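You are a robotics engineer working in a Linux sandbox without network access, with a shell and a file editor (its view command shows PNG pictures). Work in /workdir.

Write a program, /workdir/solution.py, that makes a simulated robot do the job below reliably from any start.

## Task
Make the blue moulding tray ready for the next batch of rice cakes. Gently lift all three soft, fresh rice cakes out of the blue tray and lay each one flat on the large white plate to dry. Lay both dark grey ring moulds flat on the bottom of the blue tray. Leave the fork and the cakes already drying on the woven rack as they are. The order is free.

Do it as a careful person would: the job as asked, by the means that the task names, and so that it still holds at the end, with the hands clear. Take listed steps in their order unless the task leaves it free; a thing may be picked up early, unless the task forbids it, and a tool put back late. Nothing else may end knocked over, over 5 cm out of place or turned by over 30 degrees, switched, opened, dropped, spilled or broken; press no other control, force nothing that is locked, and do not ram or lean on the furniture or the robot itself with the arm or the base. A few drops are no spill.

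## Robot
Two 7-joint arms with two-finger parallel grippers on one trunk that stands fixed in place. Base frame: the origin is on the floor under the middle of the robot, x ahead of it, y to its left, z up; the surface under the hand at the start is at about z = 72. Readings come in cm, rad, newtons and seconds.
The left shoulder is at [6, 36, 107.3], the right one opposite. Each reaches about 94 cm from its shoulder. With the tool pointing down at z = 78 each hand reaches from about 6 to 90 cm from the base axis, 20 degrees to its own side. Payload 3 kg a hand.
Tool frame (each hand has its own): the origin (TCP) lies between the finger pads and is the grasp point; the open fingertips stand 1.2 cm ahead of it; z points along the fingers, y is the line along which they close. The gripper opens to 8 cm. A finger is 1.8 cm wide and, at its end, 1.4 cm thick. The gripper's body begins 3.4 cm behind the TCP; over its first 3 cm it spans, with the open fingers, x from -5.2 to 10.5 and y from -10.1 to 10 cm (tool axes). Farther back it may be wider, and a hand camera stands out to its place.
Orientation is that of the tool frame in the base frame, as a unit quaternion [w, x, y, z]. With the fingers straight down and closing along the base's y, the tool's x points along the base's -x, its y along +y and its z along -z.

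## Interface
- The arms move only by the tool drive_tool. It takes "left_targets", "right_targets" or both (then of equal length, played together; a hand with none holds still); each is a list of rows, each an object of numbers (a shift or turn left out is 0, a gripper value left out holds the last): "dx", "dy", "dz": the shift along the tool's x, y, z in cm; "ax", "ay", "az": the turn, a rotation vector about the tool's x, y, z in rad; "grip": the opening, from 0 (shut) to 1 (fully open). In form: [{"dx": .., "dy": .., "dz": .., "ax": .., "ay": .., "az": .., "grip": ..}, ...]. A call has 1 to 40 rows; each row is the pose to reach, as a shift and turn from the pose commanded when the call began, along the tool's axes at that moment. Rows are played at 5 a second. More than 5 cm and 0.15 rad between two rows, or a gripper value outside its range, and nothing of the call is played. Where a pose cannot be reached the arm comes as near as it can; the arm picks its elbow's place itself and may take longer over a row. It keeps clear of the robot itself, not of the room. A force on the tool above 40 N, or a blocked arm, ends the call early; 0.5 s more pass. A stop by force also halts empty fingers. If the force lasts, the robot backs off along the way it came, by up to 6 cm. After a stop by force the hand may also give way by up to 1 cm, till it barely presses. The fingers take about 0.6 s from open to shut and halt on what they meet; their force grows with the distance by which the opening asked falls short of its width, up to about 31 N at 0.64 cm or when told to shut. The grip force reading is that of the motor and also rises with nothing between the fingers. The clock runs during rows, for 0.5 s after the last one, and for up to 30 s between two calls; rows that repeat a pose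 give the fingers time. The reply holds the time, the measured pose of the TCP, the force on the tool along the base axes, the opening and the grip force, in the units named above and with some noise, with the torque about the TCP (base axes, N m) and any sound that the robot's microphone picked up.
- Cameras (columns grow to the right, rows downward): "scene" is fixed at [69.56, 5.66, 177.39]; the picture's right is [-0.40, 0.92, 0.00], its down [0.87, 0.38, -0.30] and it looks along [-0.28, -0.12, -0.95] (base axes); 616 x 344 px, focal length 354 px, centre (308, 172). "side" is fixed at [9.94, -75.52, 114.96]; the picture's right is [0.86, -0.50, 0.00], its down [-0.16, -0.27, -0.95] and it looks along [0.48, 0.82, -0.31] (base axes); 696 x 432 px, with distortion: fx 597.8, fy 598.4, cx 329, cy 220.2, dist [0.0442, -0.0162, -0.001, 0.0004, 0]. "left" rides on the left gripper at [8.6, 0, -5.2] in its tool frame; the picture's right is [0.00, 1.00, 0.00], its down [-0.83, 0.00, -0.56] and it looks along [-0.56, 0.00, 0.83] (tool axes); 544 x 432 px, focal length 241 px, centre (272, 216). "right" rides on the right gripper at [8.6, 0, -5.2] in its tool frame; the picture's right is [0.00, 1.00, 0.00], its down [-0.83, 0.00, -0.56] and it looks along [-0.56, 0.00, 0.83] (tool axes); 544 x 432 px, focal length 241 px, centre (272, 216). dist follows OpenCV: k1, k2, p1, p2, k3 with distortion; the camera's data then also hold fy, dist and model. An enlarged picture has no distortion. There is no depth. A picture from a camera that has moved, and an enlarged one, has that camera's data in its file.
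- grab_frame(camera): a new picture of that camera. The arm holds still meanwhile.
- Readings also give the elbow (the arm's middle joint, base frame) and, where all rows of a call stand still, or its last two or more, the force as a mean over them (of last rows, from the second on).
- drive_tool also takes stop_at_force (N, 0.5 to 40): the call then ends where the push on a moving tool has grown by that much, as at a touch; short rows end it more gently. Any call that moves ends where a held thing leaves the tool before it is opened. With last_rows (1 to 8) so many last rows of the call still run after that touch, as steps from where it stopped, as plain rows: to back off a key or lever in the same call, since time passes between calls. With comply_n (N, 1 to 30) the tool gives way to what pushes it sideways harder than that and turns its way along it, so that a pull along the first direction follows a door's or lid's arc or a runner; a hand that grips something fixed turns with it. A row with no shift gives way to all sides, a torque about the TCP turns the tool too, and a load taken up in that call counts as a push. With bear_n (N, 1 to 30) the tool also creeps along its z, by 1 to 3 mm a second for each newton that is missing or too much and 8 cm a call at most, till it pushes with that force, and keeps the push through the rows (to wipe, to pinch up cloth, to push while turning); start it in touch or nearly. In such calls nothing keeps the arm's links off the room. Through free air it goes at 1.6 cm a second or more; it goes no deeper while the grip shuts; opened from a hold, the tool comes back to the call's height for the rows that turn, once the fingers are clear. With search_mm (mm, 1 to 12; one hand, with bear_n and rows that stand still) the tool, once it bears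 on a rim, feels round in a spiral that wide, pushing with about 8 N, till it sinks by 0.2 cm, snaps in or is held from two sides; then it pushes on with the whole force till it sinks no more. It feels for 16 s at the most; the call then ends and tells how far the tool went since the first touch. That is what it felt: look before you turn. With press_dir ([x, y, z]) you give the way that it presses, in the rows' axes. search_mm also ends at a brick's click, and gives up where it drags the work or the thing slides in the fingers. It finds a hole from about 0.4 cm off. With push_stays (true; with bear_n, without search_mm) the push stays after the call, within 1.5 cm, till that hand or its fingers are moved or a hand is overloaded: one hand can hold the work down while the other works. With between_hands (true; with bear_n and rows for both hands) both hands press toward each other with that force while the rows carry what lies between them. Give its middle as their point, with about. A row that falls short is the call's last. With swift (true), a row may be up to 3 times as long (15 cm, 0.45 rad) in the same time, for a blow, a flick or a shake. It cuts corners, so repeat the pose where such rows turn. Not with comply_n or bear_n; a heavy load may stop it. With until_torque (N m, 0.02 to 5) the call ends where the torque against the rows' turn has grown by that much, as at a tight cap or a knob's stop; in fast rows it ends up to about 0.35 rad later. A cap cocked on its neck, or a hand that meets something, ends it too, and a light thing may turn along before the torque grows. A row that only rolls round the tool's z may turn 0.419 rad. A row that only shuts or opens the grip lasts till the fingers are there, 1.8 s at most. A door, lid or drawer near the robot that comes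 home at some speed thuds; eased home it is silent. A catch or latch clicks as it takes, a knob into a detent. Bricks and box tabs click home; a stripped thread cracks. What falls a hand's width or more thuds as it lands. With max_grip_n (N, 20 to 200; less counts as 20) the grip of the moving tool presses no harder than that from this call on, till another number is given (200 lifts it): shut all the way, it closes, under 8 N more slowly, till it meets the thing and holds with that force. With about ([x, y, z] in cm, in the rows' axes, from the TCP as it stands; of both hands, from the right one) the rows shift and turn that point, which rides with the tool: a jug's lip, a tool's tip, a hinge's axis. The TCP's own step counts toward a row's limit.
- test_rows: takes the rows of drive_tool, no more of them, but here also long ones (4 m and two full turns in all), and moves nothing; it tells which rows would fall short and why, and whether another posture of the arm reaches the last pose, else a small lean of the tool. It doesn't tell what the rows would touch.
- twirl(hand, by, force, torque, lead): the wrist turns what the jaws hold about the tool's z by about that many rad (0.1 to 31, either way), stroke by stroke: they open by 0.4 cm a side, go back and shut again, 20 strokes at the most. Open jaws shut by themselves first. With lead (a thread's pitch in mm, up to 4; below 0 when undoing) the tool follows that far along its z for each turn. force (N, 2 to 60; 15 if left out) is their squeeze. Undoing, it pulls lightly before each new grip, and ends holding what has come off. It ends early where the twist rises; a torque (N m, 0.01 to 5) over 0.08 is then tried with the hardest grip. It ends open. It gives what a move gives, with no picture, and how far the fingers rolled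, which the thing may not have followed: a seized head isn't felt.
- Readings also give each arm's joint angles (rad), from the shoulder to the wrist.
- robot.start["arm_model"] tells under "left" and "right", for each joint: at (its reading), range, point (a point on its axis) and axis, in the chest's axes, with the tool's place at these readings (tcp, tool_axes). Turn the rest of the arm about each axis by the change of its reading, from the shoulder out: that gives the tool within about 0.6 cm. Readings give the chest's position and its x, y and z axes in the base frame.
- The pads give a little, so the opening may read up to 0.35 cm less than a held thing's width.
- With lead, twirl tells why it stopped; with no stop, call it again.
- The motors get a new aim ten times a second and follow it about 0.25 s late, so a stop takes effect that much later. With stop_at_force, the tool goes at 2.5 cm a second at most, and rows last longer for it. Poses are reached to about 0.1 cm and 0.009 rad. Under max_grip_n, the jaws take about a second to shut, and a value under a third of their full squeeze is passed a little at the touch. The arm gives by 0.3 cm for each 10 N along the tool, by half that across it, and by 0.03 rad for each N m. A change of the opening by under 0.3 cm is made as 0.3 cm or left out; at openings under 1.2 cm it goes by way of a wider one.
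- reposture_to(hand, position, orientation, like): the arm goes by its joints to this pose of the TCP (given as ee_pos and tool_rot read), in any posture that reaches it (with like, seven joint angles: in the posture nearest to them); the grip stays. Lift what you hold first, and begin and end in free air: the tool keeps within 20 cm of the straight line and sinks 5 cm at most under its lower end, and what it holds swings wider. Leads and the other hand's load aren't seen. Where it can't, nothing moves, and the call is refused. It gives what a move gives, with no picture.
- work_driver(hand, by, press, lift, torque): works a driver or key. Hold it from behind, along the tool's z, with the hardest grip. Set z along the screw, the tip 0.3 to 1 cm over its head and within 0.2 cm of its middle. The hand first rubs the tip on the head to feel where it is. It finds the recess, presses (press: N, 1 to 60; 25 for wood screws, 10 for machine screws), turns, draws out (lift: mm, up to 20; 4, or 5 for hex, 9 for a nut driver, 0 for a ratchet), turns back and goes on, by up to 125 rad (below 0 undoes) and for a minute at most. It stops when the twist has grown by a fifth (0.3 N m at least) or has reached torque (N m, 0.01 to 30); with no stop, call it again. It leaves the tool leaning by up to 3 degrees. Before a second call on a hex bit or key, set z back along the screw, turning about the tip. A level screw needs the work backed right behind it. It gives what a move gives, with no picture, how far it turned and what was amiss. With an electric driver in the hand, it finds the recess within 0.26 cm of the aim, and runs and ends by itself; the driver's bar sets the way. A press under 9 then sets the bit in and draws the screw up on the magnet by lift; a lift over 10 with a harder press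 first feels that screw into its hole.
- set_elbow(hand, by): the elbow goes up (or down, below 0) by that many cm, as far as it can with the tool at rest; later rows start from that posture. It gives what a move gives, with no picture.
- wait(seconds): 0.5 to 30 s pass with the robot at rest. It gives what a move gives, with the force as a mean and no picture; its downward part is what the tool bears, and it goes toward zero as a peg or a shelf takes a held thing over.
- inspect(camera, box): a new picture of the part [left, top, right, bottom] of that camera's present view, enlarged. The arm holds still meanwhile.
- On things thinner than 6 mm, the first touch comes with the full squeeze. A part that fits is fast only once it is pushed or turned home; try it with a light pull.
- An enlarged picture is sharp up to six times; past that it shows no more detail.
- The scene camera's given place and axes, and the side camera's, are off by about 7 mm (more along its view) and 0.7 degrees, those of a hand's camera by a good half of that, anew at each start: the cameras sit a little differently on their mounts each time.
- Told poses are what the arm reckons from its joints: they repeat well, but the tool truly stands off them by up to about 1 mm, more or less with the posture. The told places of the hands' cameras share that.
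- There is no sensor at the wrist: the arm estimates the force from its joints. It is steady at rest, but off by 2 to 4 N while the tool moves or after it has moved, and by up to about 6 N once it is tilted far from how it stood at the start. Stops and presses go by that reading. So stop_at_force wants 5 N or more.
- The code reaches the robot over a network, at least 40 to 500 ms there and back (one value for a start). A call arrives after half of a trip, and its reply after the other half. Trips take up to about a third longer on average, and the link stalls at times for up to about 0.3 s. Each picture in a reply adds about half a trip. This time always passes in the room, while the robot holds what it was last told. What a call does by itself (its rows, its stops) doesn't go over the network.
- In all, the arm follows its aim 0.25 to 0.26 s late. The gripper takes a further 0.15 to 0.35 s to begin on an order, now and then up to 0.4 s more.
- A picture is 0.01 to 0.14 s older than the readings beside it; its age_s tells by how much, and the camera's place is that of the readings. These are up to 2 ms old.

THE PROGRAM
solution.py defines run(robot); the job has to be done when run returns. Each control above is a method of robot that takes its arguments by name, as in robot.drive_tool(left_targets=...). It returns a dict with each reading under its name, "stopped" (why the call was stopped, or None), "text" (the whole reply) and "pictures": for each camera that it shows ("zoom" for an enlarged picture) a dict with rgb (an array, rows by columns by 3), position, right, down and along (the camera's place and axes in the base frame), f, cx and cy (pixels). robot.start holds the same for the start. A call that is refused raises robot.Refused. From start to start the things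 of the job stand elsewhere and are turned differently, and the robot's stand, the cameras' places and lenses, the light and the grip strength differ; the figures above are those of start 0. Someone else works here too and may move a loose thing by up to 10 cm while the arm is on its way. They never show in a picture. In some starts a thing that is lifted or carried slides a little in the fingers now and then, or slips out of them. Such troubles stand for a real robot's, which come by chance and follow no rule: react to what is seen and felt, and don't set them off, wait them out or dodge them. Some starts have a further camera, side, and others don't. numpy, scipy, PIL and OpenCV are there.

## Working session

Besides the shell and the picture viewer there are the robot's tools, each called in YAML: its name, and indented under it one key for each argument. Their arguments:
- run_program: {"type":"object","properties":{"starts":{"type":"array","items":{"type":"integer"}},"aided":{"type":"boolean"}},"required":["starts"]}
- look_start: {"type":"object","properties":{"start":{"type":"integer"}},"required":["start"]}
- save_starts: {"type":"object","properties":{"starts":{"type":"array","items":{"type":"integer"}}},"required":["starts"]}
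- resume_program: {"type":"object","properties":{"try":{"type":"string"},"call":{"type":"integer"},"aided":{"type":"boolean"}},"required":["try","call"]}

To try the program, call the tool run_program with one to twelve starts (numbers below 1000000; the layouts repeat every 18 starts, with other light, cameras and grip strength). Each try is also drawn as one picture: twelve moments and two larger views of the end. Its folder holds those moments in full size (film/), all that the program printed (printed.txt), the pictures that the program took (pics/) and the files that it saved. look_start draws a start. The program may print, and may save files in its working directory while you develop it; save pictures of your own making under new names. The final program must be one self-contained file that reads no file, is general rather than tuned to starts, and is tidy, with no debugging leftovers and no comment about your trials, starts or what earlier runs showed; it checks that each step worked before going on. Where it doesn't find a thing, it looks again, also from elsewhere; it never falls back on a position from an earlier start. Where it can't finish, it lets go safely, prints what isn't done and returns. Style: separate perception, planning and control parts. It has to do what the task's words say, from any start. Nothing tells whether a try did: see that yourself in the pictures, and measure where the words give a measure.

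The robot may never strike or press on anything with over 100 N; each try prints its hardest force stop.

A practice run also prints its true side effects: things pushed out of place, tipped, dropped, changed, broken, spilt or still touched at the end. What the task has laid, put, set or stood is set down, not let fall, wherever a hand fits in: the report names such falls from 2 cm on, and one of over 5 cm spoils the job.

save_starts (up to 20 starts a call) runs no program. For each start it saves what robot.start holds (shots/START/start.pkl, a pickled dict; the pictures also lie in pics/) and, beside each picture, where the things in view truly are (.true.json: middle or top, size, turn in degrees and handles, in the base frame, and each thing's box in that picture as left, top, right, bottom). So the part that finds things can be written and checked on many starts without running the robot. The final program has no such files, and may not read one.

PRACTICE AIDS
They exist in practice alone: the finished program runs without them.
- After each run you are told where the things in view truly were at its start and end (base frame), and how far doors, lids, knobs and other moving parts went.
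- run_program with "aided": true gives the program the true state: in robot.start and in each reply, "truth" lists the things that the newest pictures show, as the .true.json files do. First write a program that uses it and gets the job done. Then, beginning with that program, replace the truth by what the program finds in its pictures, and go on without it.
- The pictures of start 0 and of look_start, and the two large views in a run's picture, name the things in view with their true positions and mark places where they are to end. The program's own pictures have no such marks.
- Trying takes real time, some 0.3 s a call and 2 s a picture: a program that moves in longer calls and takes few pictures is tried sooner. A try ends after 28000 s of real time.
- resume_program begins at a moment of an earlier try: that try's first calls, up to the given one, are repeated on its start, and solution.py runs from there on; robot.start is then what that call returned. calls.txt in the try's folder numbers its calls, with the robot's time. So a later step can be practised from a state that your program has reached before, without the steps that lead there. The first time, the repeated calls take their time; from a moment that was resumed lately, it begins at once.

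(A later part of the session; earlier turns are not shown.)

View /tmp/o.png

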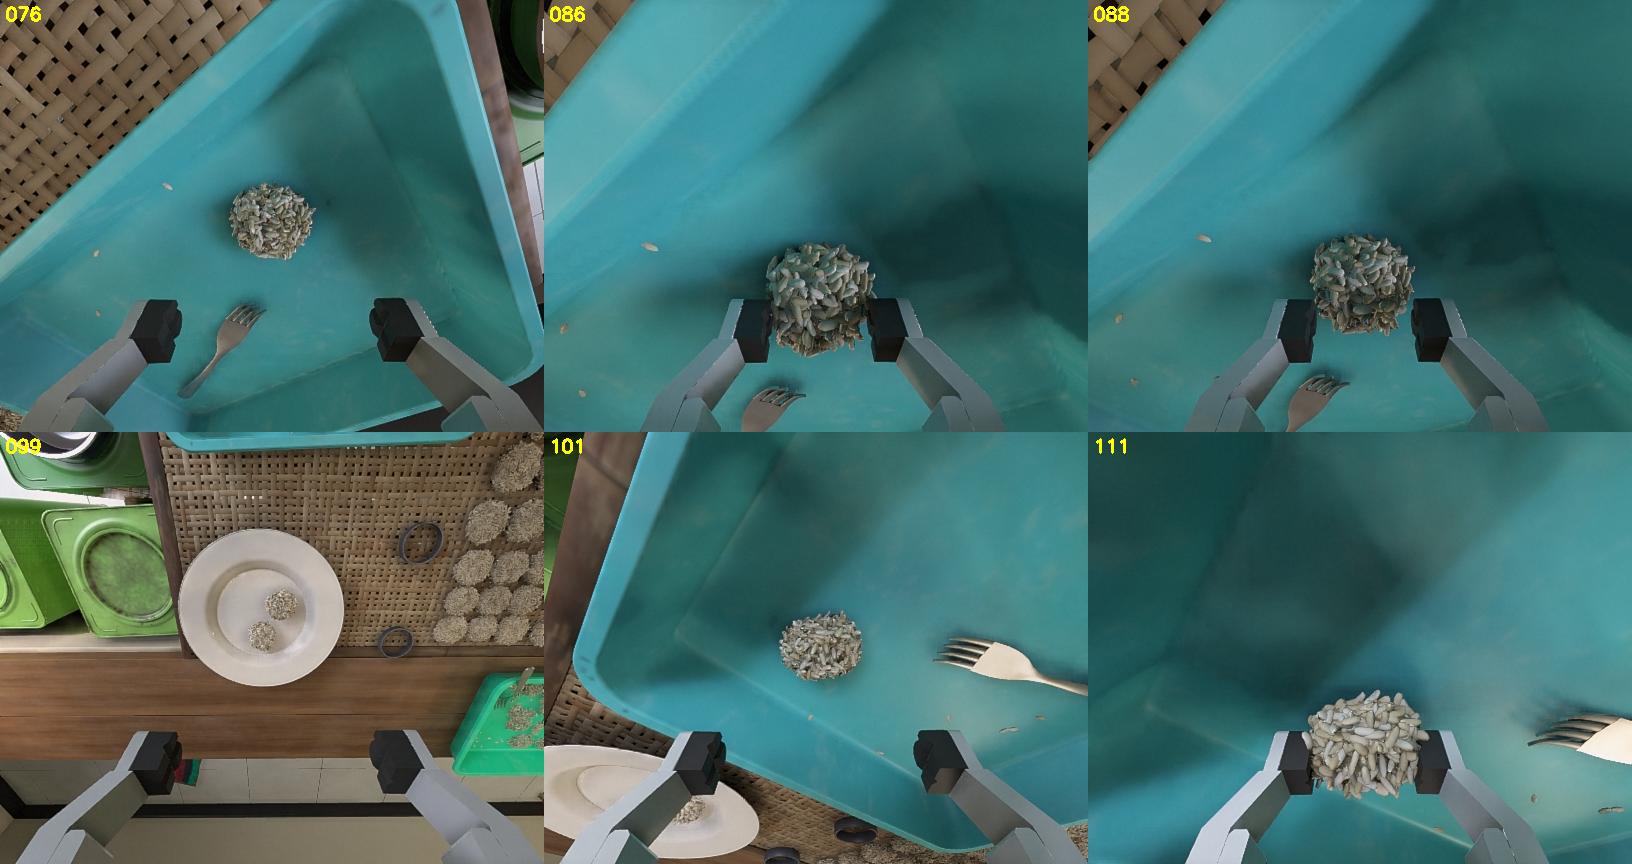

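run_program:
  starts: [87,88,89,90,91,92,93,94,95]

```text
start 87: the program ran to its end; ended at 251 s after 131 calls; force stops 0; side effects: none; picture: runs/024_start87/film.png
truly, at the start (base frame, cm): fresh rice cake middle [38.3, -3.2, 73.0]; dinner plate middle [70.4, -4.8, 73.2], turned 89.0 degrees; fresh rice cake middle [44.4, -5.2, 73.0]; fresh rice cake middle [43.7, 5.1, 73.0]; ring mould middle [64.2, 16.4, 72.6], turned 153.0 degrees; blue tray top [38.9, 2.0, 72.3], turned -89.0 degrees; ring mould middle [73.0, 18.0, 72.6], turned -90.0 degrees; drying rice cake middle [48.5, 30.5, 72.8], turned 43.0 degrees; drying rice cake middle [42.6, 29.7, 72.7], turned 112.0 degrees; drying rice cake middle [49.0, 36.1, 72.7], turned -156.0 degrees; drying rice cake middle [43.6, 35.9, 72.7], turned -108.0 degrees; drying rice cake middle [54.4, 29.3, 72.7], turned -82.0 degrees; drying rice cake middle [36.9, 28.7, 72.7], turned 157.0 degrees; drying rice cake middle [54.2, 35.0, 72.7], turned 144.0 degrees; drying rice cake middle [38.2, 34.4, 72.7], turned -80.0 degrees; drying rice cake middle [48.4, 41.4, 72.7], turned 30.0 degrees
truly, at the end (base frame, cm): fresh rice cake middle [68.3, -1.0, 73.3]; dinner plate middle [70.4, -4.8, 73.2], turned 89.0 degrees; fresh rice cake middle [67.7, -7.5, 73.3]; fresh rice cake middle [74.2, -4.6, 73.3]; ring mould middle [43.7, 7.0, 72.9], turned 153.0 degrees; blue tray top [38.9, 2.1, 72.3], turned -89.0 degrees; ring mould middle [39.0, -7.4, 72.9], turned -168.0 degrees; drying rice cake middle [61.4, 46.4, 72.7], turned 97.0 degrees; drying rice cake middle [60.3, 40.2, 72.7], turned -164.0 degrees; drying rice cake middle [55.0, 46.6, 72.8], turned 173.0 degrees; drying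 rice cake middle [54.1, 40.9, 72.7], turned -48.0 degrees; drying rice cake middle [67.4, 46.7, 72.7], turned -29.0 degrees; drying rice cake middle [62.3, 52.5, 72.7], turned -69.0 degrees; drying rice cake middle [67.0, 39.6, 72.7], turned -11.0 degrees; drying rice cake middle [55.9, 52.8, 72.7], turned -121.0 degrees; drying rice cake middle [60.6, 34.0, 72.7], turned -154.0 degrees
Done: the cakes lie on the plate and the rings in the tray.

start 88: the program ran to its end; ended at 268 s after 132 calls; force stops 0; side effects: none; picture: runs/024_start88/film.png
truly, at the start (base frame, cm): fresh rice cake middle [33.3, -13.2, 73.0]; dinner plate middle [72.9, -12.1, 73.4], turned 94.0 degrees; fresh rice cake middle [39.4, -15.2, 73.0]; fresh rice cake middle [38.7, -4.9, 73.0]; ring mould middle [53.4, -4.4, 72.6], turned 0.0 degrees; blue tray top [33.8, -8.0, 72.3], turned -89.0 degrees; ring mould middle [69.4, 9.8, 72.6], turned -97.0 degrees; drying rice cake middle [67.4, 18.7, 72.8], turned -113.0 degrees; drying rice cake middle [62.0, 18.6, 72.7], turned 154.0 degrees; drying rice cake middle [72.7, 18.7, 72.8], turned 64.0 degrees; drying rice cake middle [67.3, 23.9, 72.8], turned -97.0 degrees; drying rice cake middle [62.1, 24.2, 72.7], turned -110.0 degrees; drying rice cake middle [55.7, 18.1, 72.7], turned 67.0 degrees; drying rice cake middle [72.5, 24.1, 72.7], turned 10.0 degrees; drying rice cake middle [55.6, 24.0, 72.7], turned -154.0 degrees; drying rice cake middle [67.3, 29.2, 72.8], turned 6.0 degrees
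truly, at the end (base frame, cm): fresh rice cake middle [71.0, -8.7, 73.4]; dinner plate middle [72.9, -12.1, 73.4], turned 94.0 degrees; fresh rice cake middle [71.1, -15.1, 73.4]; fresh rice cake middle [76.8, -12.0, 73.6]; ring mould middle [38.5, -2.9, 72.9], turned 0.0 degrees; blue tray top [33.9, -7.9, 72.3], turned -89.0 degrees; ring mould middle [38.8, -13.0, 72.9], turned -135.0 degrees; drying rice cake middle [61.7, 48.3, 72.8], turned 67.0 degrees; drying rice cake middle [57.3, 42.5, 72.7], turned -69.0 degrees; drying rice cake middle [62.9, 42.7, 72.7], turned -148.0 degrees; drying rice cake middle [55.4, 48.3, 72.7], turned 142.0 degrees; drying rice cake middle [67.1, 48.1, 72.7], turned 179.0 degrees; drying rice cake middle [68.1, 42.0, 72.8], turned -69.0 degrees; drying rice cake middle [62.4, 36.7, 72.7], turned -29.0 degrees; drying rice cake middle [56.4, 36.4, 72.7], turned 97.0 degrees; drying rice cake middle [50.9, 42.8, 72.7], turned -121.0 degrees
Done: the cakes lie on the plate and the rings in the tray.

start 89: the program ran to its end; ended at 272 s after 132 calls; force stops 0; side effects: none; picture: runs/024_start89/film.png
truly, at the start (base frame, cm): fresh rice cake middle [33.3, -8.2, 73.0]; dinner plate middle [75.6, -10.2, 73.5], turned -128.0 degrees; fresh rice cake middle [39.4, -10.2, 73.0]; fresh rice cake middle [38.7, 0.1, 73.0]; ring mould middle [52.5, 12.9, 72.6], turned 179.0 degrees; blue tray top [33.8, -3.0, 72.3], turned -89.0 degrees; ring mould middle [68.1, 15.5, 72.6], turned -8.0 degrees; drying rice cake middle [55.7, 23.1, 72.7], turned 67.0 degrees; drying rice cake middle [49.4, 24.3, 72.7], turned -82.0 degrees; drying rice cake middle [62.0, 23.6, 72.7], turned 154.0 degrees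; drying rice cake middle [43.5, 25.5, 72.8], turned 43.0 degrees; drying rice cake middle [55.6, 29.0, 72.7], turned -154.0 degrees; drying rice cake middle [49.2, 30.1, 72.7], turned 144.0 degrees; drying rice cake middle [62.1, 29.2, 72.7], turned -110.0 degrees; drying rice cake middle [67.4, 23.7, 72.8], turned -113.0 degrees; drying rice cake middle [44.0, 31.1, 72.7], turned -156.0 degrees
truly, at the end (base frame, cm): fresh rice cake middle [73.4, -6.8, 73.5]; dinner plate middle [75.6, -10.2, 73.5], turned -128.0 degrees; fresh rice cake middle [73.5, -13.1, 73.4]; fresh rice cake middle [79.2, -9.9, 73.7]; ring mould middle [33.8, -12.6, 72.9], turned 101.0 degrees; blue tray top [33.8, -3.0, 72.3], turned -89.0 degrees; ring mould middle [38.7, 1.9, 72.9], turned -43.0 degrees; drying rice cake middle [57.3, 47.5, 72.7], turned -69.0 degrees; drying rice cake middle [62.4, 41.7, 72.7], turned -29.0 degrees; drying rice cake middle [62.9, 47.7, 72.7], turned -148.0 degrees; drying rice cake middle [56.4, 41.4, 72.7], turned 97.0 degrees; drying rice cake middle [68.1, 47.0, 72.8], turned -69.0 degrees; drying rice cake middle [61.7, 53.3, 72.8], turned 67.0 degrees; drying rice cake middle [67.8, 41.8, 72.7], turned -161.0 degrees; drying rice cake middle [55.4, 53.3, 72.7], turned 142.0 degrees; drying rice cake middle [50.9, 47.8, 72.7], turned -121.0 degrees
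Done: the cakes lie on the plate and the rings in the tray.

start 90: the program ran to its end; ended at 436 s after 198 calls; force stops 0; side effects: none; picture: runs/024_start90/film.png
truly, at the start (base frame, cm): fresh rice cake middle [33.3, -3.2, 73.0]; dinner plate middle [65.2, -6.1, 73.2], turned -171.0 degrees; fresh rice cake middle [39.4, -5.2, 73.0]; fresh rice cake middle [38.7, 5.1, 73.0]; ring mould middle [57.8, 18.1, 72.6], turned 65.0 degrees; blue tray top [33.9, 2.0, 72.3], turned -89.0 degrees; ring mould middle [69.0, 18.6, 72.6], turned -34.0 degrees; drying rice cake middle [49.4, 29.3, 72.7], turned -82.0 degrees; drying rice cake middle [55.7, 28.1, 72.7], turned 67.0 degrees; drying rice cake middle [55.6, 34.0, 72.7], turned -154.0 degrees; drying rice cake middle [49.2, 35.1, 72.7], turned 144.0 degrees; drying rice cake middle [43.5, 30.5, 72.8], turned 43.0 degrees; drying rice cake middle [62.0, 28.6, 72.7], turned 154.0 degrees; drying rice cake middle [44.0, 36.1, 72.7], turned -156.0 degrees; drying rice cake middle [62.1, 34.2, 72.7], turned -110.0 degrees; drying rice cake middle [55.3, 40.2, 72.7], turned -164.0 degrees
truly, at the end (base frame, cm): fresh rice cake middle [64.5, -0.1, 73.3]; dinner plate middle [66.3, 3.3, 73.2], turned -171.0 degrees; fresh rice cake middle [64.6, 6.6, 73.3]; fresh rice cake middle [70.3, 3.2, 73.3]; ring mould middle [34.1, -7.8, 72.9], turned 30.0 degrees; blue tray top [33.9, 1.9, 72.3], turned -89.0 degrees; ring mould middle [38.7, 9.7, 72.9], turned 27.0 degrees; drying rice cake middle [62.4, 46.7, 72.7], turned -29.0 degrees; drying rice cake middle [56.4, 46.4, 72.7], turned 97.0 degrees; drying rice cake middle [62.0, 39.6, 72.7], turned -11.0 degrees; drying rice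 cake middle [55.3, 40.2, 72.7], turned -164.0 degrees; drying rice cake middle [67.8, 46.8, 72.7], turned -161.0 degrees; drying rice cake middle [57.3, 52.5, 72.7], turned -69.0 degrees; drying rice cake middle [62.9, 52.7, 72.7], turned -148.0 degrees; drying rice cake middle [67.3, 39.2, 72.8], turned 6.0 degrees; drying rice cake middle [50.0, 46.6, 72.8], turned 173.0 degrees
Looking again: the ring mould could not be brought to the tray.
Done: the cakes lie on the plate and the rings in the tray.

start 91: the program ran to its end; ended at 386 s after 192 calls; force stops 0; side effects: fresh cake tipped; picture: runs/024_start91/film.png
truly, at the start (base frame, cm): fresh rice cake middle [33.3, -13.2, 73.0]; dinner plate middle [75.1, -11.8, 73.5], turned 4.0 degrees; fresh rice cake middle [39.4, -15.2, 73.0]; fresh rice cake middle [38.7, -4.9, 73.0]; ring mould middle [53.8, -2.3, 72.6], turned 61.0 degrees; blue tray top [33.8, -8.0, 72.3], turned -89.0 degrees; ring mould middle [74.9, 10.2, 72.8], turned -97.0 degrees; drying rice cake middle [62.0, 18.6, 72.7], turned 154.0 degrees; drying rice cake middle [67.4, 18.7, 72.8], turned -113.0 degrees; drying rice cake middle [62.1, 24.2, 72.7], turned -110.0 degrees; drying rice cake middle [67.3, 23.9, 72.8], turned -97.0 degrees; drying rice cake middle [55.7, 18.1, 72.7], turned 67.0 degrees; drying rice cake middle [55.6, 24.0, 72.7], turned -154.0 degrees; drying rice cake middle [72.7, 18.7, 72.8], turned 64.0 degrees; drying rice cake middle [62.0, 29.6, 72.7], turned -11.0 degrees; drying rice cake middle [67.3, 29.2, 72.8], turned 6.0 degrees
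truly, at the end (base frame, cm): fresh rice cake middle [72.4, -15.4, 73.4]; dinner plate middle [75.1, -11.8, 73.5], turned 4.0 degrees; fresh rice cake middle [72.6, -8.5, 73.7]; fresh rice cake middle [78.5, -11.8, 73.6]; ring mould middle [38.4, -3.1, 72.9], turned 61.0 degrees; blue tray top [34.1, -8.1, 72.3], turned -89.0 degrees; ring mould middle [33.7, -18.0, 72.9], turned -150.0 degrees; drying rice cake middle [61.7, 48.3, 72.8], turned 67.0 degrees; drying rice cake middle [57.3, 42.5, 72.7], turned -69.0 degrees; drying rice cake middle [62.9, 42.7, 72.7], turned -148.0 degrees; drying rice cake middle [55.4, 48.3, 72.7], turned 142.0 degrees; drying rice cake middle [67.1, 48.1, 72.7], turned 179.0 degrees; drying rice cake middle [68.1, 42.0, 72.8], turned -69.0 degrees; drying rice cake middle [62.4, 36.7, 72.7], turned -29.0 degrees; drying rice cake middle [56.4, 36.4, 72.7], turned 97.0 degrees; drying rice cake middle [50.9, 42.8, 72.7], turned -121.0 degrees
Looking again: the rice cake did not come up with the hand.
Looking again: the rice cake slipped out of the hand.
Looking again: the rice cake did not come up with the hand.
Done: the cakes lie on the plate and the rings in the tray.

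start 92: the program ran to its end; ended at 271 s after 132 calls; force stops 0; side effects: none; picture: runs/024_start92/film.png
truly, at the start (base frame, cm): fresh rice cake middle [34.6, -6.7, 73.1]; dinner plate middle [77.3, -8.7, 73.5], turned 166.0 degrees; fresh rice cake middle [28.6, -4.7, 73.0]; fresh rice cake middle [29.4, -15.1, 73.2]; ring mould middle [59.0, 13.2, 72.6], turned 149.0 degrees; blue tray top [34.2, -11.9, 72.5], turned 92.0 degrees; ring mould middle [71.8, 13.5, 72.6], turned -8.0 degrees; drying rice cake middle [62.0, 23.6, 72.7], turned 154.0 degrees; drying rice cake middle [67.4, 23.7, 72.8], turned -113.0 degrees; drying rice cake middle [62.1, 29.2, 72.7], turned -110.0 degrees; drying rice cake middle [67.3, 28.9, 72.8], turned -97.0 degrees; drying rice cake middle [55.7, 23.1, 72.7], turned 67.0 degrees; stained tin lid middle [64.8, -34.8, 65.7], turned -88.0 degrees; drying rice cake middle [55.6, 29.0, 72.7], turned -154.0 degrees; drying rice cake middle [72.7, 23.7, 72.8], turned 64.0 degrees; drying rice cake middle [72.5, 29.1, 72.7], turned 10.0 degrees
truly, at the end (base frame, cm): fresh rice cake middle [80.0, -11.0, 73.5]; dinner plate middle [77.3, -8.7, 73.5], turned 166.0 degrees; fresh rice cake middle [73.9, -9.6, 73.5]; fresh rice cake middle [78.2, -5.5, 73.6]; ring mould middle [29.3, -16.7, 73.1], turned 150.0 degrees; blue tray top [34.4, -11.5, 72.4], turned 91.0 degrees; ring mould middle [29.3, -6.7, 73.0], turned -4.0 degrees; drying rice cake middle [57.3, 47.5, 72.7], turned -69.0 degrees; drying rice cake middle [62.4, 41.7, 72.7], turned -29.0 degrees; drying rice cake middle [62.9, 47.7, 72.7], turned -148.0 degrees; drying rice cake middle [56.4, 41.4, 72.7], turned 97.0 degrees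; drying rice cake middle [68.1, 47.0, 72.8], turned -69.0 degrees; drying rice cake middle [61.7, 53.3, 72.8], turned 67.0 degrees; drying rice cake middle [67.8, 41.8, 72.7], turned -161.0 degrees; drying rice cake middle [55.4, 53.3, 72.7], turned 142.0 degrees; drying rice cake middle [50.9, 47.8, 72.7], turned -121.0 degrees
Done: the cakes lie on the plate and the rings in the tray.

start 93: the program ran to its end; ended at 266 s after 132 calls; force stops 0; side effects: none; picture: runs/024_start93/film.png
truly, at the start (base frame, cm): fresh rice cake middle [38.3, -8.2, 73.0]; dinner plate middle [74.3, -12.0, 73.4], turned 34.0 degrees; fresh rice cake middle [44.4, -10.2, 73.0]; fresh rice cake middle [43.7, 0.1, 73.0]; ring mould middle [66.1, 12.5, 72.6], turned 148.0 degrees; blue tray top [38.8, -2.9, 72.3], turned -89.0 degrees; ring mould middle [79.6, 13.2, 72.8], turned -127.0 degrees; drying rice cake middle [48.5, 25.5, 72.8], turned 43.0 degrees; drying rice cake middle [54.4, 24.3, 72.7], turned -82.0 degrees; drying rice cake middle [42.6, 24.7, 72.7], turned 112.0 degrees; drying rice cake middle [54.2, 30.1, 72.7], turned 144.0 degrees; drying rice cake middle [49.0, 31.1, 72.7], turned -156.0 degrees; drying rice cake middle [60.7, 23.1, 72.7], turned 67.0 degrees; drying rice cake middle [43.6, 31.0, 72.7], turned -108.0 degrees; drying rice cake middle [60.6, 29.0, 72.7], turned -154.0 degrees; drying rice cake middle [54.0, 36.0, 72.7], turned -48.0 degrees
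truly, at the end (base frame, cm): fresh rice cake middle [72.3, -8.8, 73.4]; dinner plate middle [74.3, -12.0, 73.4], turned 34.0 degrees; fresh rice cake middle [72.3, -15.2, 73.4]; fresh rice cake middle [78.0, -12.0, 73.5]; ring mould middle [43.7, 2.5, 72.9], turned 147.0 degrees; blue tray top [39.0, -2.9, 72.3], turned -89.0 degrees; ring mould middle [43.7, -8.0, 72.9], turned -127.0 degrees; drying rice cake middle [61.4, 41.4, 72.7], turned 97.0 degrees; drying rice cake middle [55.0, 41.6, 72.8], turned 173.0 degrees; drying rice cake middle [67.4, 41.8, 72.7], turned -29.0 degrees; drying rice cake middle [60.3, 35.2, 72.7], turned -164.0 degrees; drying rice cake middle [54.0, 36.0, 72.7], turned -48.0 degrees; drying rice cake middle [49.2, 47.9, 72.7], turned 74.0 degrees; drying rice cake middle [49.0, 41.9, 72.7], turned -128.0 degrees; drying rice cake middle [67.0, 34.7, 72.7], turned -11.0 degrees; drying rice cake middle [72.8, 41.8, 72.7], turned -161.0 degrees
Done: the cakes lie on the plate and the rings in the tray.

start 94: the program ran to its end; ended at 417 s after 212 calls; force stops 0; side effects: none; picture: runs/024_start94/film.png
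truly, at the start (base frame, cm): fresh rice cake middle [38.3, -3.2, 73.0]; dinner plate middle [76.9, -5.1, 73.4], turned -105.0 degrees; fresh rice cake middle [44.4, -5.2, 73.0]; fresh rice cake middle [43.7, 5.1, 73.0]; ring mould middle [59.6, 18.1, 72.6], turned -129.0 degrees; blue tray top [38.9, 2.0, 72.3], turned -89.0 degrees; ring mould middle [77.4, 18.0, 72.6], turned -71.0 degrees; drying rice cake middle [60.7, 28.1, 72.7], turned 67.0 degrees; drying rice cake middle [67.0, 28.6, 72.7], turned 154.0 degrees; drying rice cake middle [60.6, 34.0, 72.7], turned -154.0 degrees; drying rice cake middle [54.4, 29.3, 72.7], turned -82.0 degrees; drying rice cake middle [67.1, 34.2, 72.7], turned -110.0 degrees; drying rice cake middle [72.4, 28.7, 72.8], turned -113.0 degrees; drying rice cake middle [54.2, 35.0, 72.7], turned 144.0 degrees; drying rice cake middle [72.3, 33.9, 72.8], turned -97.0 degrees; drying rice cake middle [60.3, 40.2, 72.7], turned -164.0 degrees
truly, at the end (base frame, cm): fresh rice cake middle [75.0, -1.2, 73.4]; dinner plate middle [78.4, 0.9, 73.4], turned -104.0 degrees; fresh rice cake middle [77.4, 5.0, 73.4]; fresh rice cake middle [80.3, 1.7, 73.4]; ring mould middle [43.8, -3.1, 72.9], turned -137.0 degrees; blue tray top [38.8, 2.0, 72.3], turned -89.0 degrees; ring mould middle [43.3, 7.1, 72.9], turned -19.0 degrees; drying rice cake middle [61.4, 46.4, 72.7], turned 97.0 degrees; drying rice cake middle [60.3, 40.2, 72.7], turned -164.0 degrees; drying rice cake middle [55.0, 46.6, 72.8], turned 173.0 degrees; drying rice cake middle [54.1, 40.9, 72.7], turned -48.0 degrees; drying rice cake middle [67.4, 46.7, 72.7], turned -29.0 degrees; drying rice cake middle [62.3, 52.5, 72.7], turned -69.0 degrees; drying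 rice cake middle [67.0, 39.6, 72.7], turned -11.0 degrees; drying rice cake middle [55.9, 52.8, 72.7], turned -121.0 degrees; drying rice cake middle [67.9, 52.7, 72.7], turned -148.0 degrees
Looking again: the rice cake is not where it was laid.
Looking again: the rice cake did not come up with the hand.
Looking again: the rice cake did not come up with the hand.
Looking again: there is no way to take the rice cake.
Looking again: the hand met something on its way down.
Looking again: there is no way to take the rice cake.
Done: the cakes lie on the plate and the rings in the tray.

start 95: the program ran to its end; ended at 292 s after 137 calls; force stops 0; side effects: none; picture: runs/024_start95/film.png
truly, at the start (base frame, cm): fresh rice cake middle [40.1, -3.5, 73.1]; dinner plate middle [90.6, -12.2, 73.4], turned 121.0 degrees; fresh rice cake middle [33.9, -1.6, 73.0]; fresh rice cake middle [34.9, -12.1, 73.1]; ring mould middle [57.9, 12.0, 72.6], turned 76.0 degrees; blue tray top [39.7, -9.0, 72.4], turned 91.0 degrees; ring mould middle [75.4, 13.9, 72.6], turned -58.0 degrees; drying rice cake middle [60.7, 23.1, 72.7], turned 67.0 degrees; drying rice cake middle [54.4, 24.3, 72.7], turned -82.0 degrees; drying rice cake middle [60.6, 29.0, 72.7], turned -154.0 degrees; drying rice cake middle [54.2, 30.1, 72.7], turned 144.0 degrees; drying rice cake middle [67.0, 23.6, 72.7], turned 154.0 degrees; drying rice cake middle [67.1, 29.2, 72.7], turned -110.0 degrees; drying rice cake middle [48.5, 25.5, 72.8], turned 43.0 degrees; drying rice cake middle [60.3, 35.2, 72.7], turned -164.0 degrees; drying rice cake middle [49.0, 31.1, 72.7], turned -156.0 degrees
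truly, at the end (base frame, cm): fresh rice cake middle [91.8, -15.3, 73.4]; dinner plate middle [90.6, -12.2, 73.4], turned 121.0 degrees; fresh rice cake middle [86.5, -12.8, 73.5]; fresh rice cake middle [89.9, -8.0, 73.4]; ring mould middle [34.9, -13.9, 73.1], turned 77.0 degrees; blue tray top [39.8, -8.8, 72.4], turned 91.0 degrees; ring mould middle [34.4, -3.9, 73.0], turned -62.0 degrees; drying rice cake middle [62.3, 47.5, 72.7], turned -69.0 degrees; drying rice cake middle [61.4, 41.4, 72.7], turned 97.0 degrees; drying rice cake middle [55.8, 47.8, 72.7], turned -121.0 degrees; drying rice cake middle [55.0, 41.6, 72.8], turned 173.0 degrees; drying rice cake middle [67.4, 41.8, 72.7], turned -29.0 degrees; drying rice cake middle [60.4, 53.3, 72.7], turned 142.0 degrees; drying rice cake middle [67.9, 47.7, 72.7], turned -148.0 degrees; drying rice cake middle [60.3, 35.2, 72.7], turned -164.0 degrees; drying rice cake middle [54.1, 53.5, 72.8], turned -76.0 degrees
Done: the cakes lie on the plate and the rings in the tray.
```

View /workdir/runs/024_start91/film.png

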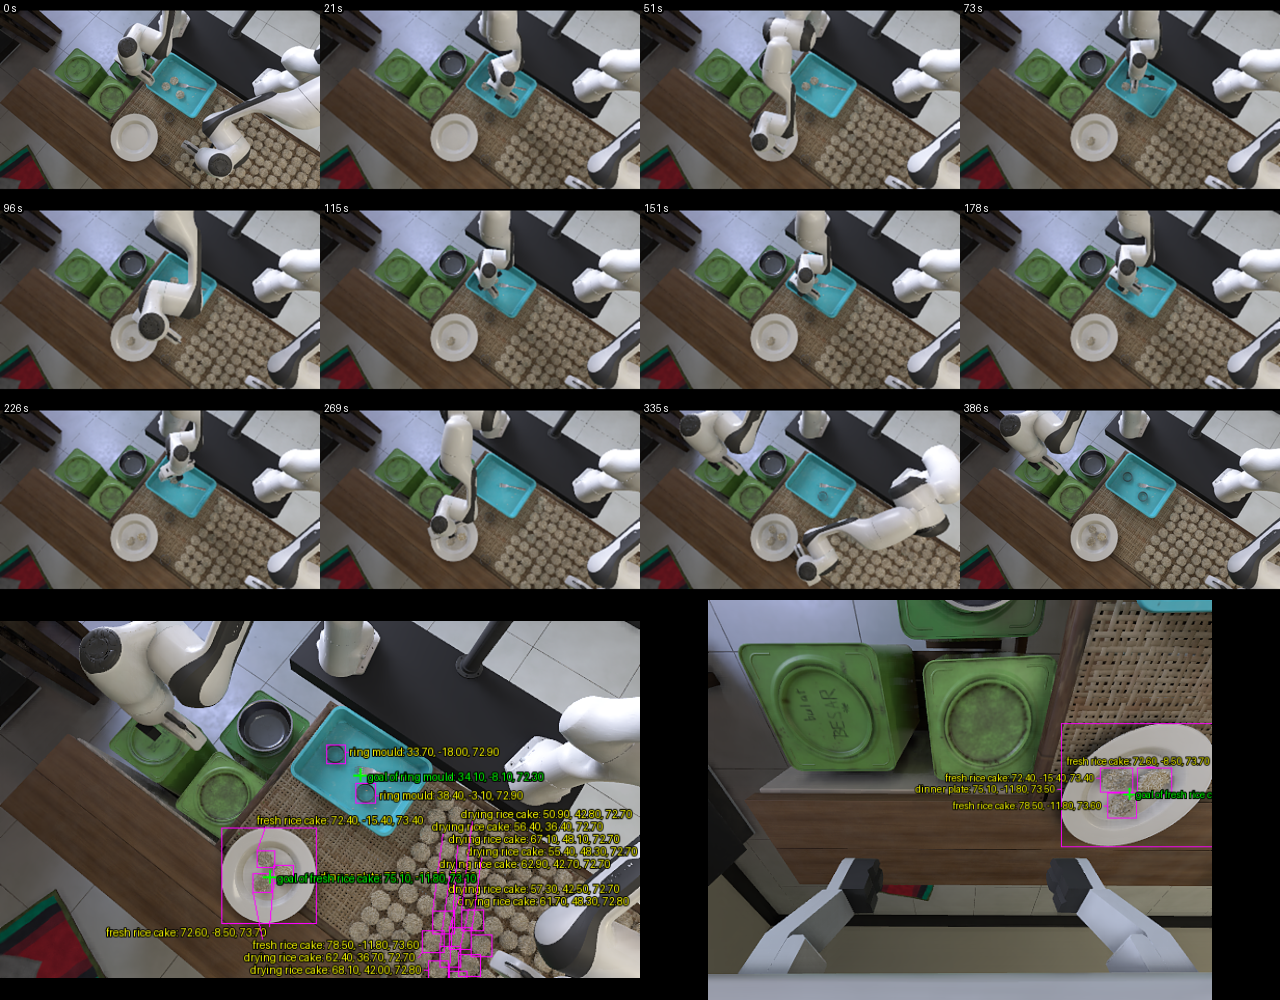

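```bash
cd /workdir; cat > dev/pics.py <<'E'
"""python3 dev/pics.py COLS SCALE RUN:START:n,n ... (picture numbers; a-b ranges)"""
import sys,glob,cv2,numpy as np,os
cols,scale=int(sys.argv[1]),float(sys.argv[2]); ims=[]
for a in sys.argv[3:]:
    r,s,ns=a.split(':'); d=f'/workdir/runs/{r}_start{s}/pics/'
    files=sorted(f for f in glob.glob(d+'*.png') if ('left' in f or 'right' in f) and not os.path.basename(f).startswith('000'))
    for n in ns.split(','):
        lo,hi=(map(int,n.split('-')) if '-' in n else (int(n),int(n)))
        for f in files:
            k=int(os.path.basename(f).split('_')[0])
            if lo<=k<=hi:
                im=cv2.imread(f); cv2.putText(im,f'{s}:{k}',(5,30),0,1.0,(0,255,255),2); ims.append(im)
while len(ims)%cols: ims.append(ims[0]*0)
cv2.imwrite('/tmp/o.png',cv2.resize(np.vstack([np.hstack(ims[i:i+cols]) for i in range(0,len(ims),cols)]),None,fx=scale,fy=scale,interpolation=cv2.INTER_AREA))
E
ls runs/024_start91/pics/*.png | xargs -n1 basename | tr '\n' ' '; python3 dev/pics.py 6 0.6 024:91:1-175
```

```text
000_left.png 000_right.png 000_scene.png 000_side.png 004_right.png 006_right.png 009_right.png 019_right.png 021_right.png 024_right.png 034_right.png 037_right.png 039_right.png 042_right.png 052_right.png 054_right.png 062_right.png 065_right.png 068_right.png 078_right.png 080_right.png 083_right.png 089_right.png 091_right.png 094_right.png 103_right.png 105_right.png 112_right.png 115_right.png 117_right.png 127_right.png 129_right.png 132_right.png 141_right.png 143_right.png 145_right.png 148_right.png 157_right.png 159_right.png 161_right.png 171_right.png 173_right.png 175_right.png 177_right.png 188_right.png 197_right.png 199_right.png 201_right.png 204_left.png 215_left.png 223_left.png 226_left.png 228_left.png 
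```

View /tmp/o.png

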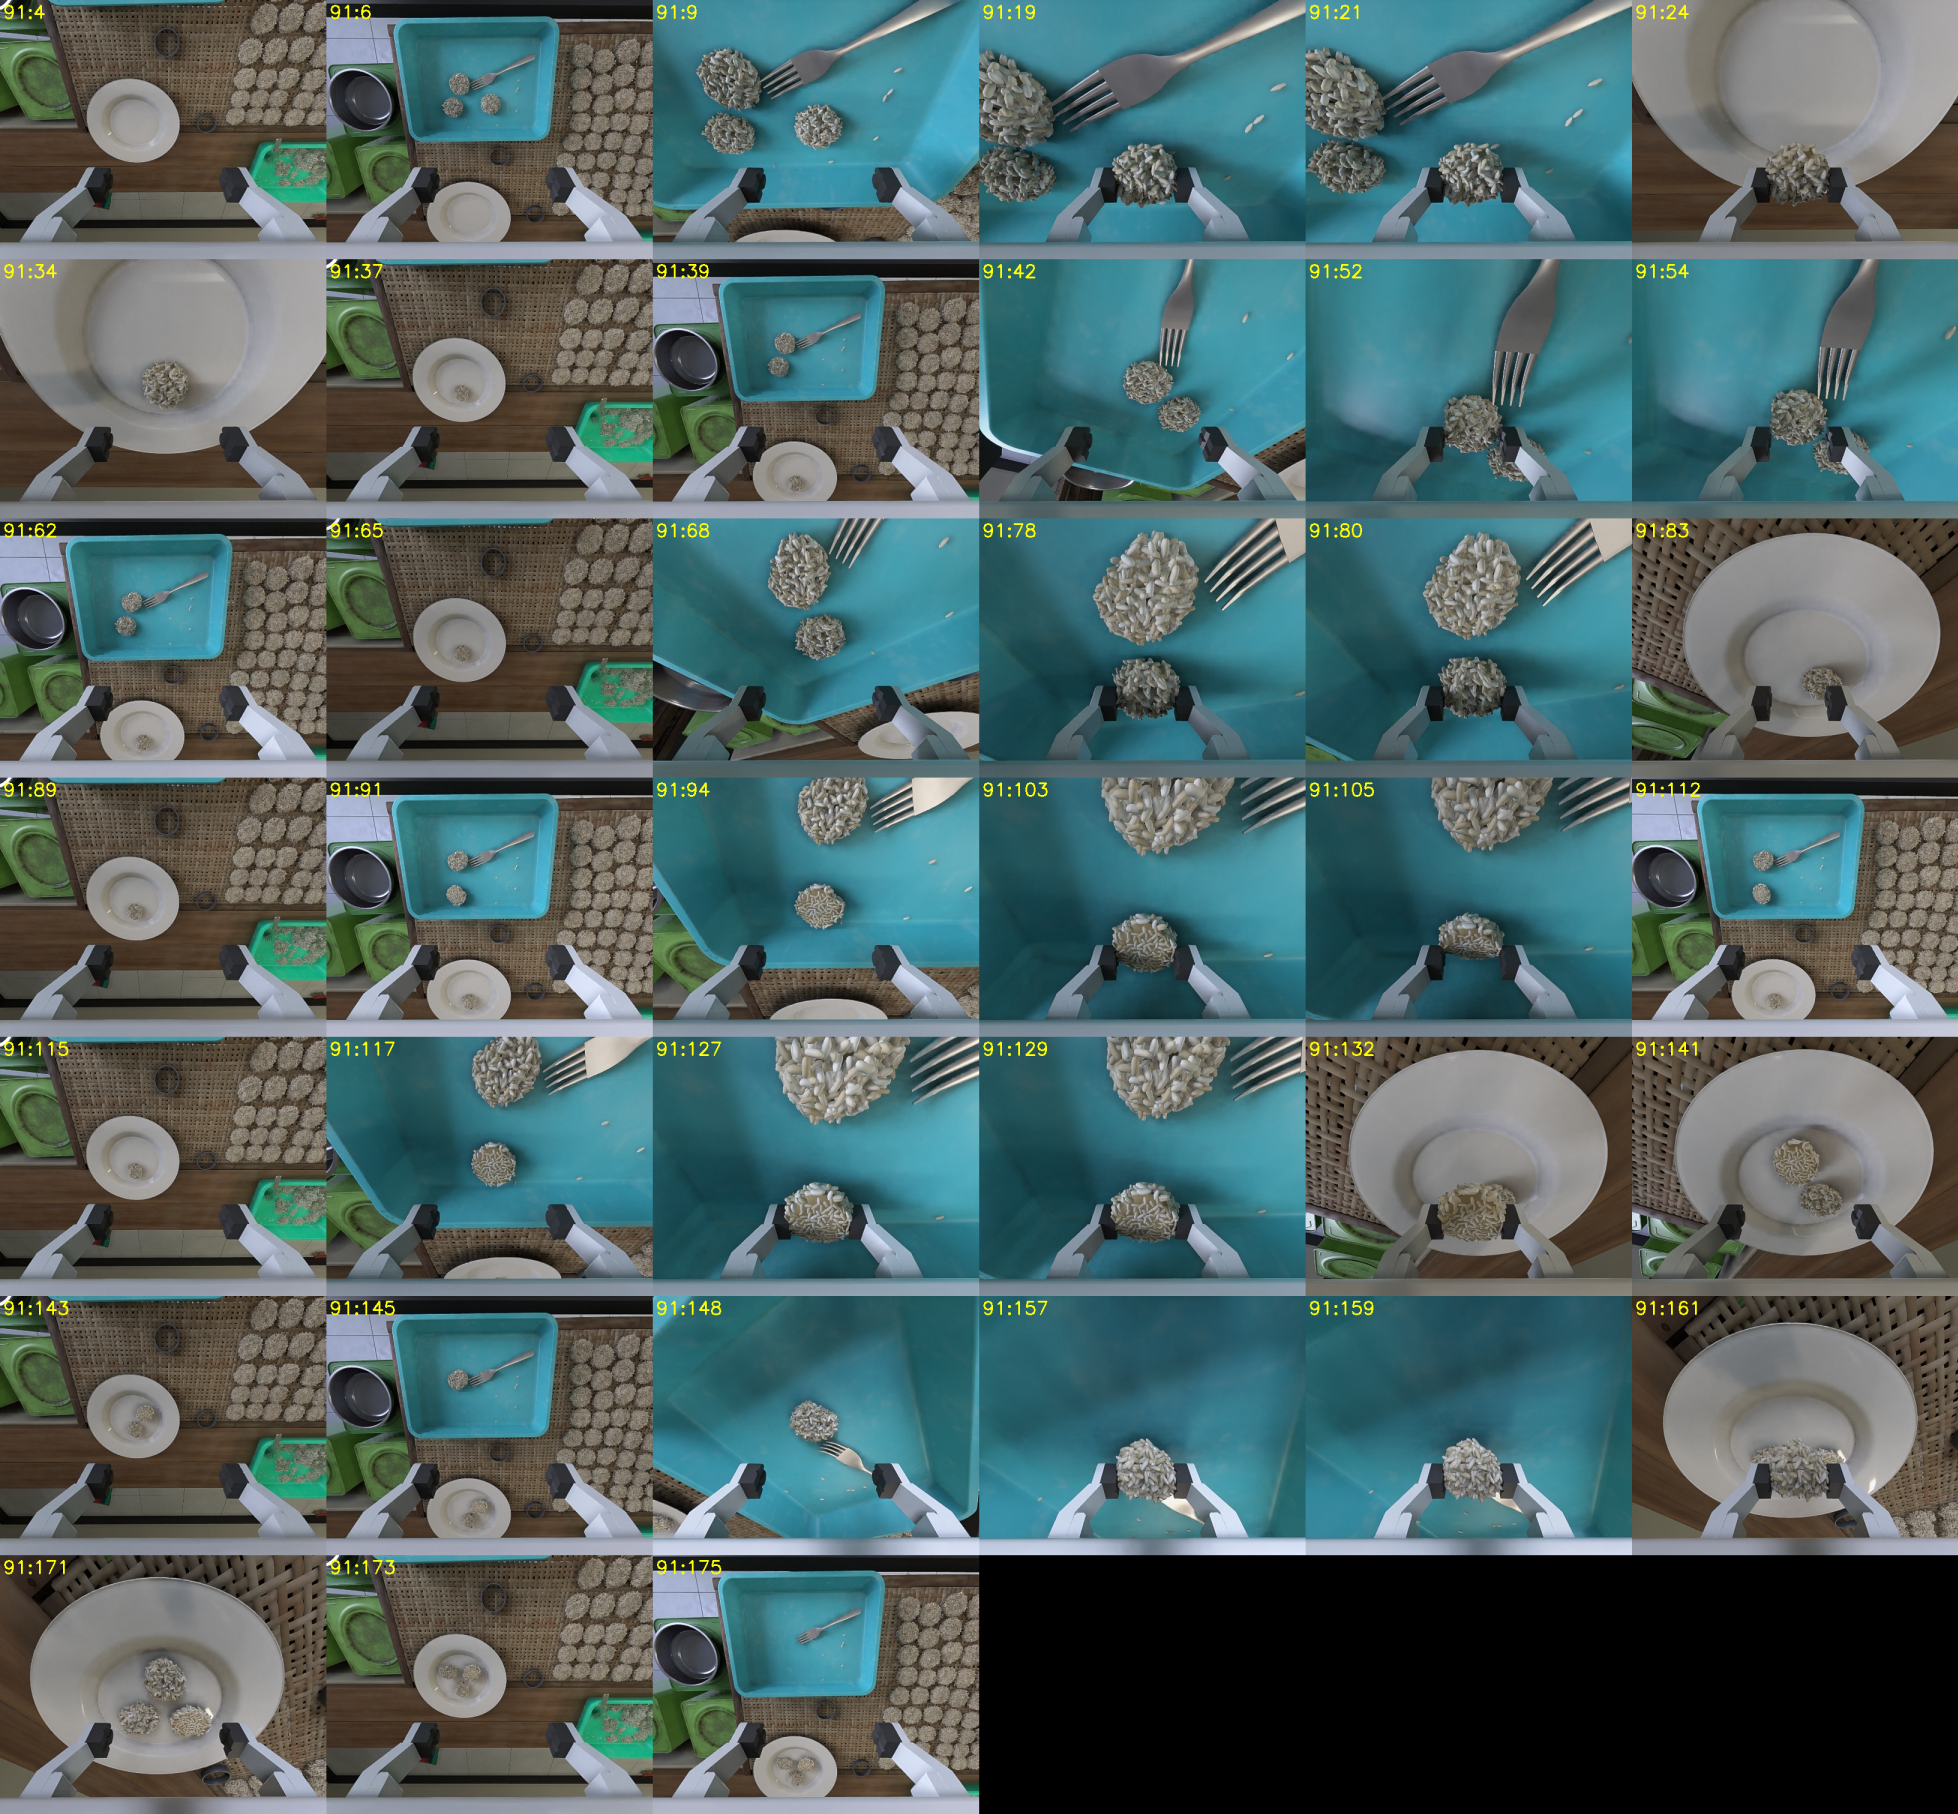

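```bash
cd /workdir; python3 dev/pics.py 7 0.5 024:94:1-215; cat dev/hook.py
```

```text
# ---- dev hook
import pickle, traceback, time as _time
np.set_printoptions(precision=2, suppress=True, linewidth=200)
_log = []
def LOG(*a):
    _log.append(' '.join(str(x) for x in a))
    with open('log.txt', 'a') as f: f.write(_log[-1] + '\n')
class _Spy:
    def __init__(s, r): s.r = r; s.n = 0; s.start = r.start; s.Refused = r.Refused
    def grab_frame(s, camera):
        s.n += 1; rep = s.r.grab_frame(camera=camera)
        t = [(x['name'][:5], x.get('centre', x.get('top'))) for x in rep.get('truth', []) if 'drying' not in x['name']]
        LOG(s.n, 'LOOK', camera, t)
        return rep
    def reposture_to(s, **k):
        s.n += 1; h = k['hand']
        try: rep = s.r.reposture_to(**k)
        except s.Refused as e:
            LOG(s.n, 'PRINT reposture refused', e); raise
        LOG('PRINT', s.n, 'reposture', rep['clock'], rep[h + '_ee_pos'], 'J', np.array(rep[h + '_joint angles']), rep['stopped']); return rep
    def drive_tool(s, **k):
        s.n += 1; rep = s.r.drive_tool(**k); h = 'left' if 'left_targets' in k else 'right'
        q = Rotation.from_quat(np.roll(rep[h + '_tool_rot'], -1)).as_matrix()
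        a = Rotation.from_matrix(q * [-1, 1, -1]).as_euler('ZYX') * [1, -1, 1]
        LOG(s.n, 't', rep['clock'], h[0], len(k[h + '_targets']), {x: y for x, y in k.items() if 'targets' not in x} or '', rep[h + '_ee_pos'], a, 'F', rep[h + '_contact_force'], 'w', rep[h + '_width'], rep[h + '_finger_force'], 'J', np.array(rep[h + '_joint angles']), (rep['stopped'] or '')[:110], [l for l in rep['text'].split('\n') if 'sound' in l.lower() or 'short' in l.lower()] or '')
        return rep
def _wrap(name, fmt):
    f = globals()[name]
    def g(*a, **k):
        t = _time.process_time(); r = f(*a, **k); LOG('  ', name, fmt(r, *a), 'cpu %.1f' % (_time.process_time() - t)); return r
    globals()[name] = g
_th = lambda ts: [(t.kind.name[:4], t.support, str(t.xy), round(float(t.match), 2)) for t in ts]
_wrap('read_scene', lambda r, *a: (r.dishes, _th(r.things)))
_wrap('plan_grasp', lambda r, *a: r)
_wrap('plan_set_down', lambda r, *a: r)
_wrap('plate_stays', lambda r, v, p: (r, p, track_plate(v, p)))
DISH_STAYS['plate'] = plate_stays
_wrap('measure_mount_error', lambda r, *a: r)
_obs = observe
def observe(view, scene, support, kinds):
    r = _obs(view, scene, support, kinds)
    if view.position[2] < 100: LOG('   observe', support, _th(r), len(scene.clutter))
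    return r
_run = run
_print = print
def print(*a): LOG('PRINT', *a); _print(*a)
def run(robot):
    try: _run(_Spy(robot))
    except Exception:
        LOG(traceback.format_exc()); raise
```

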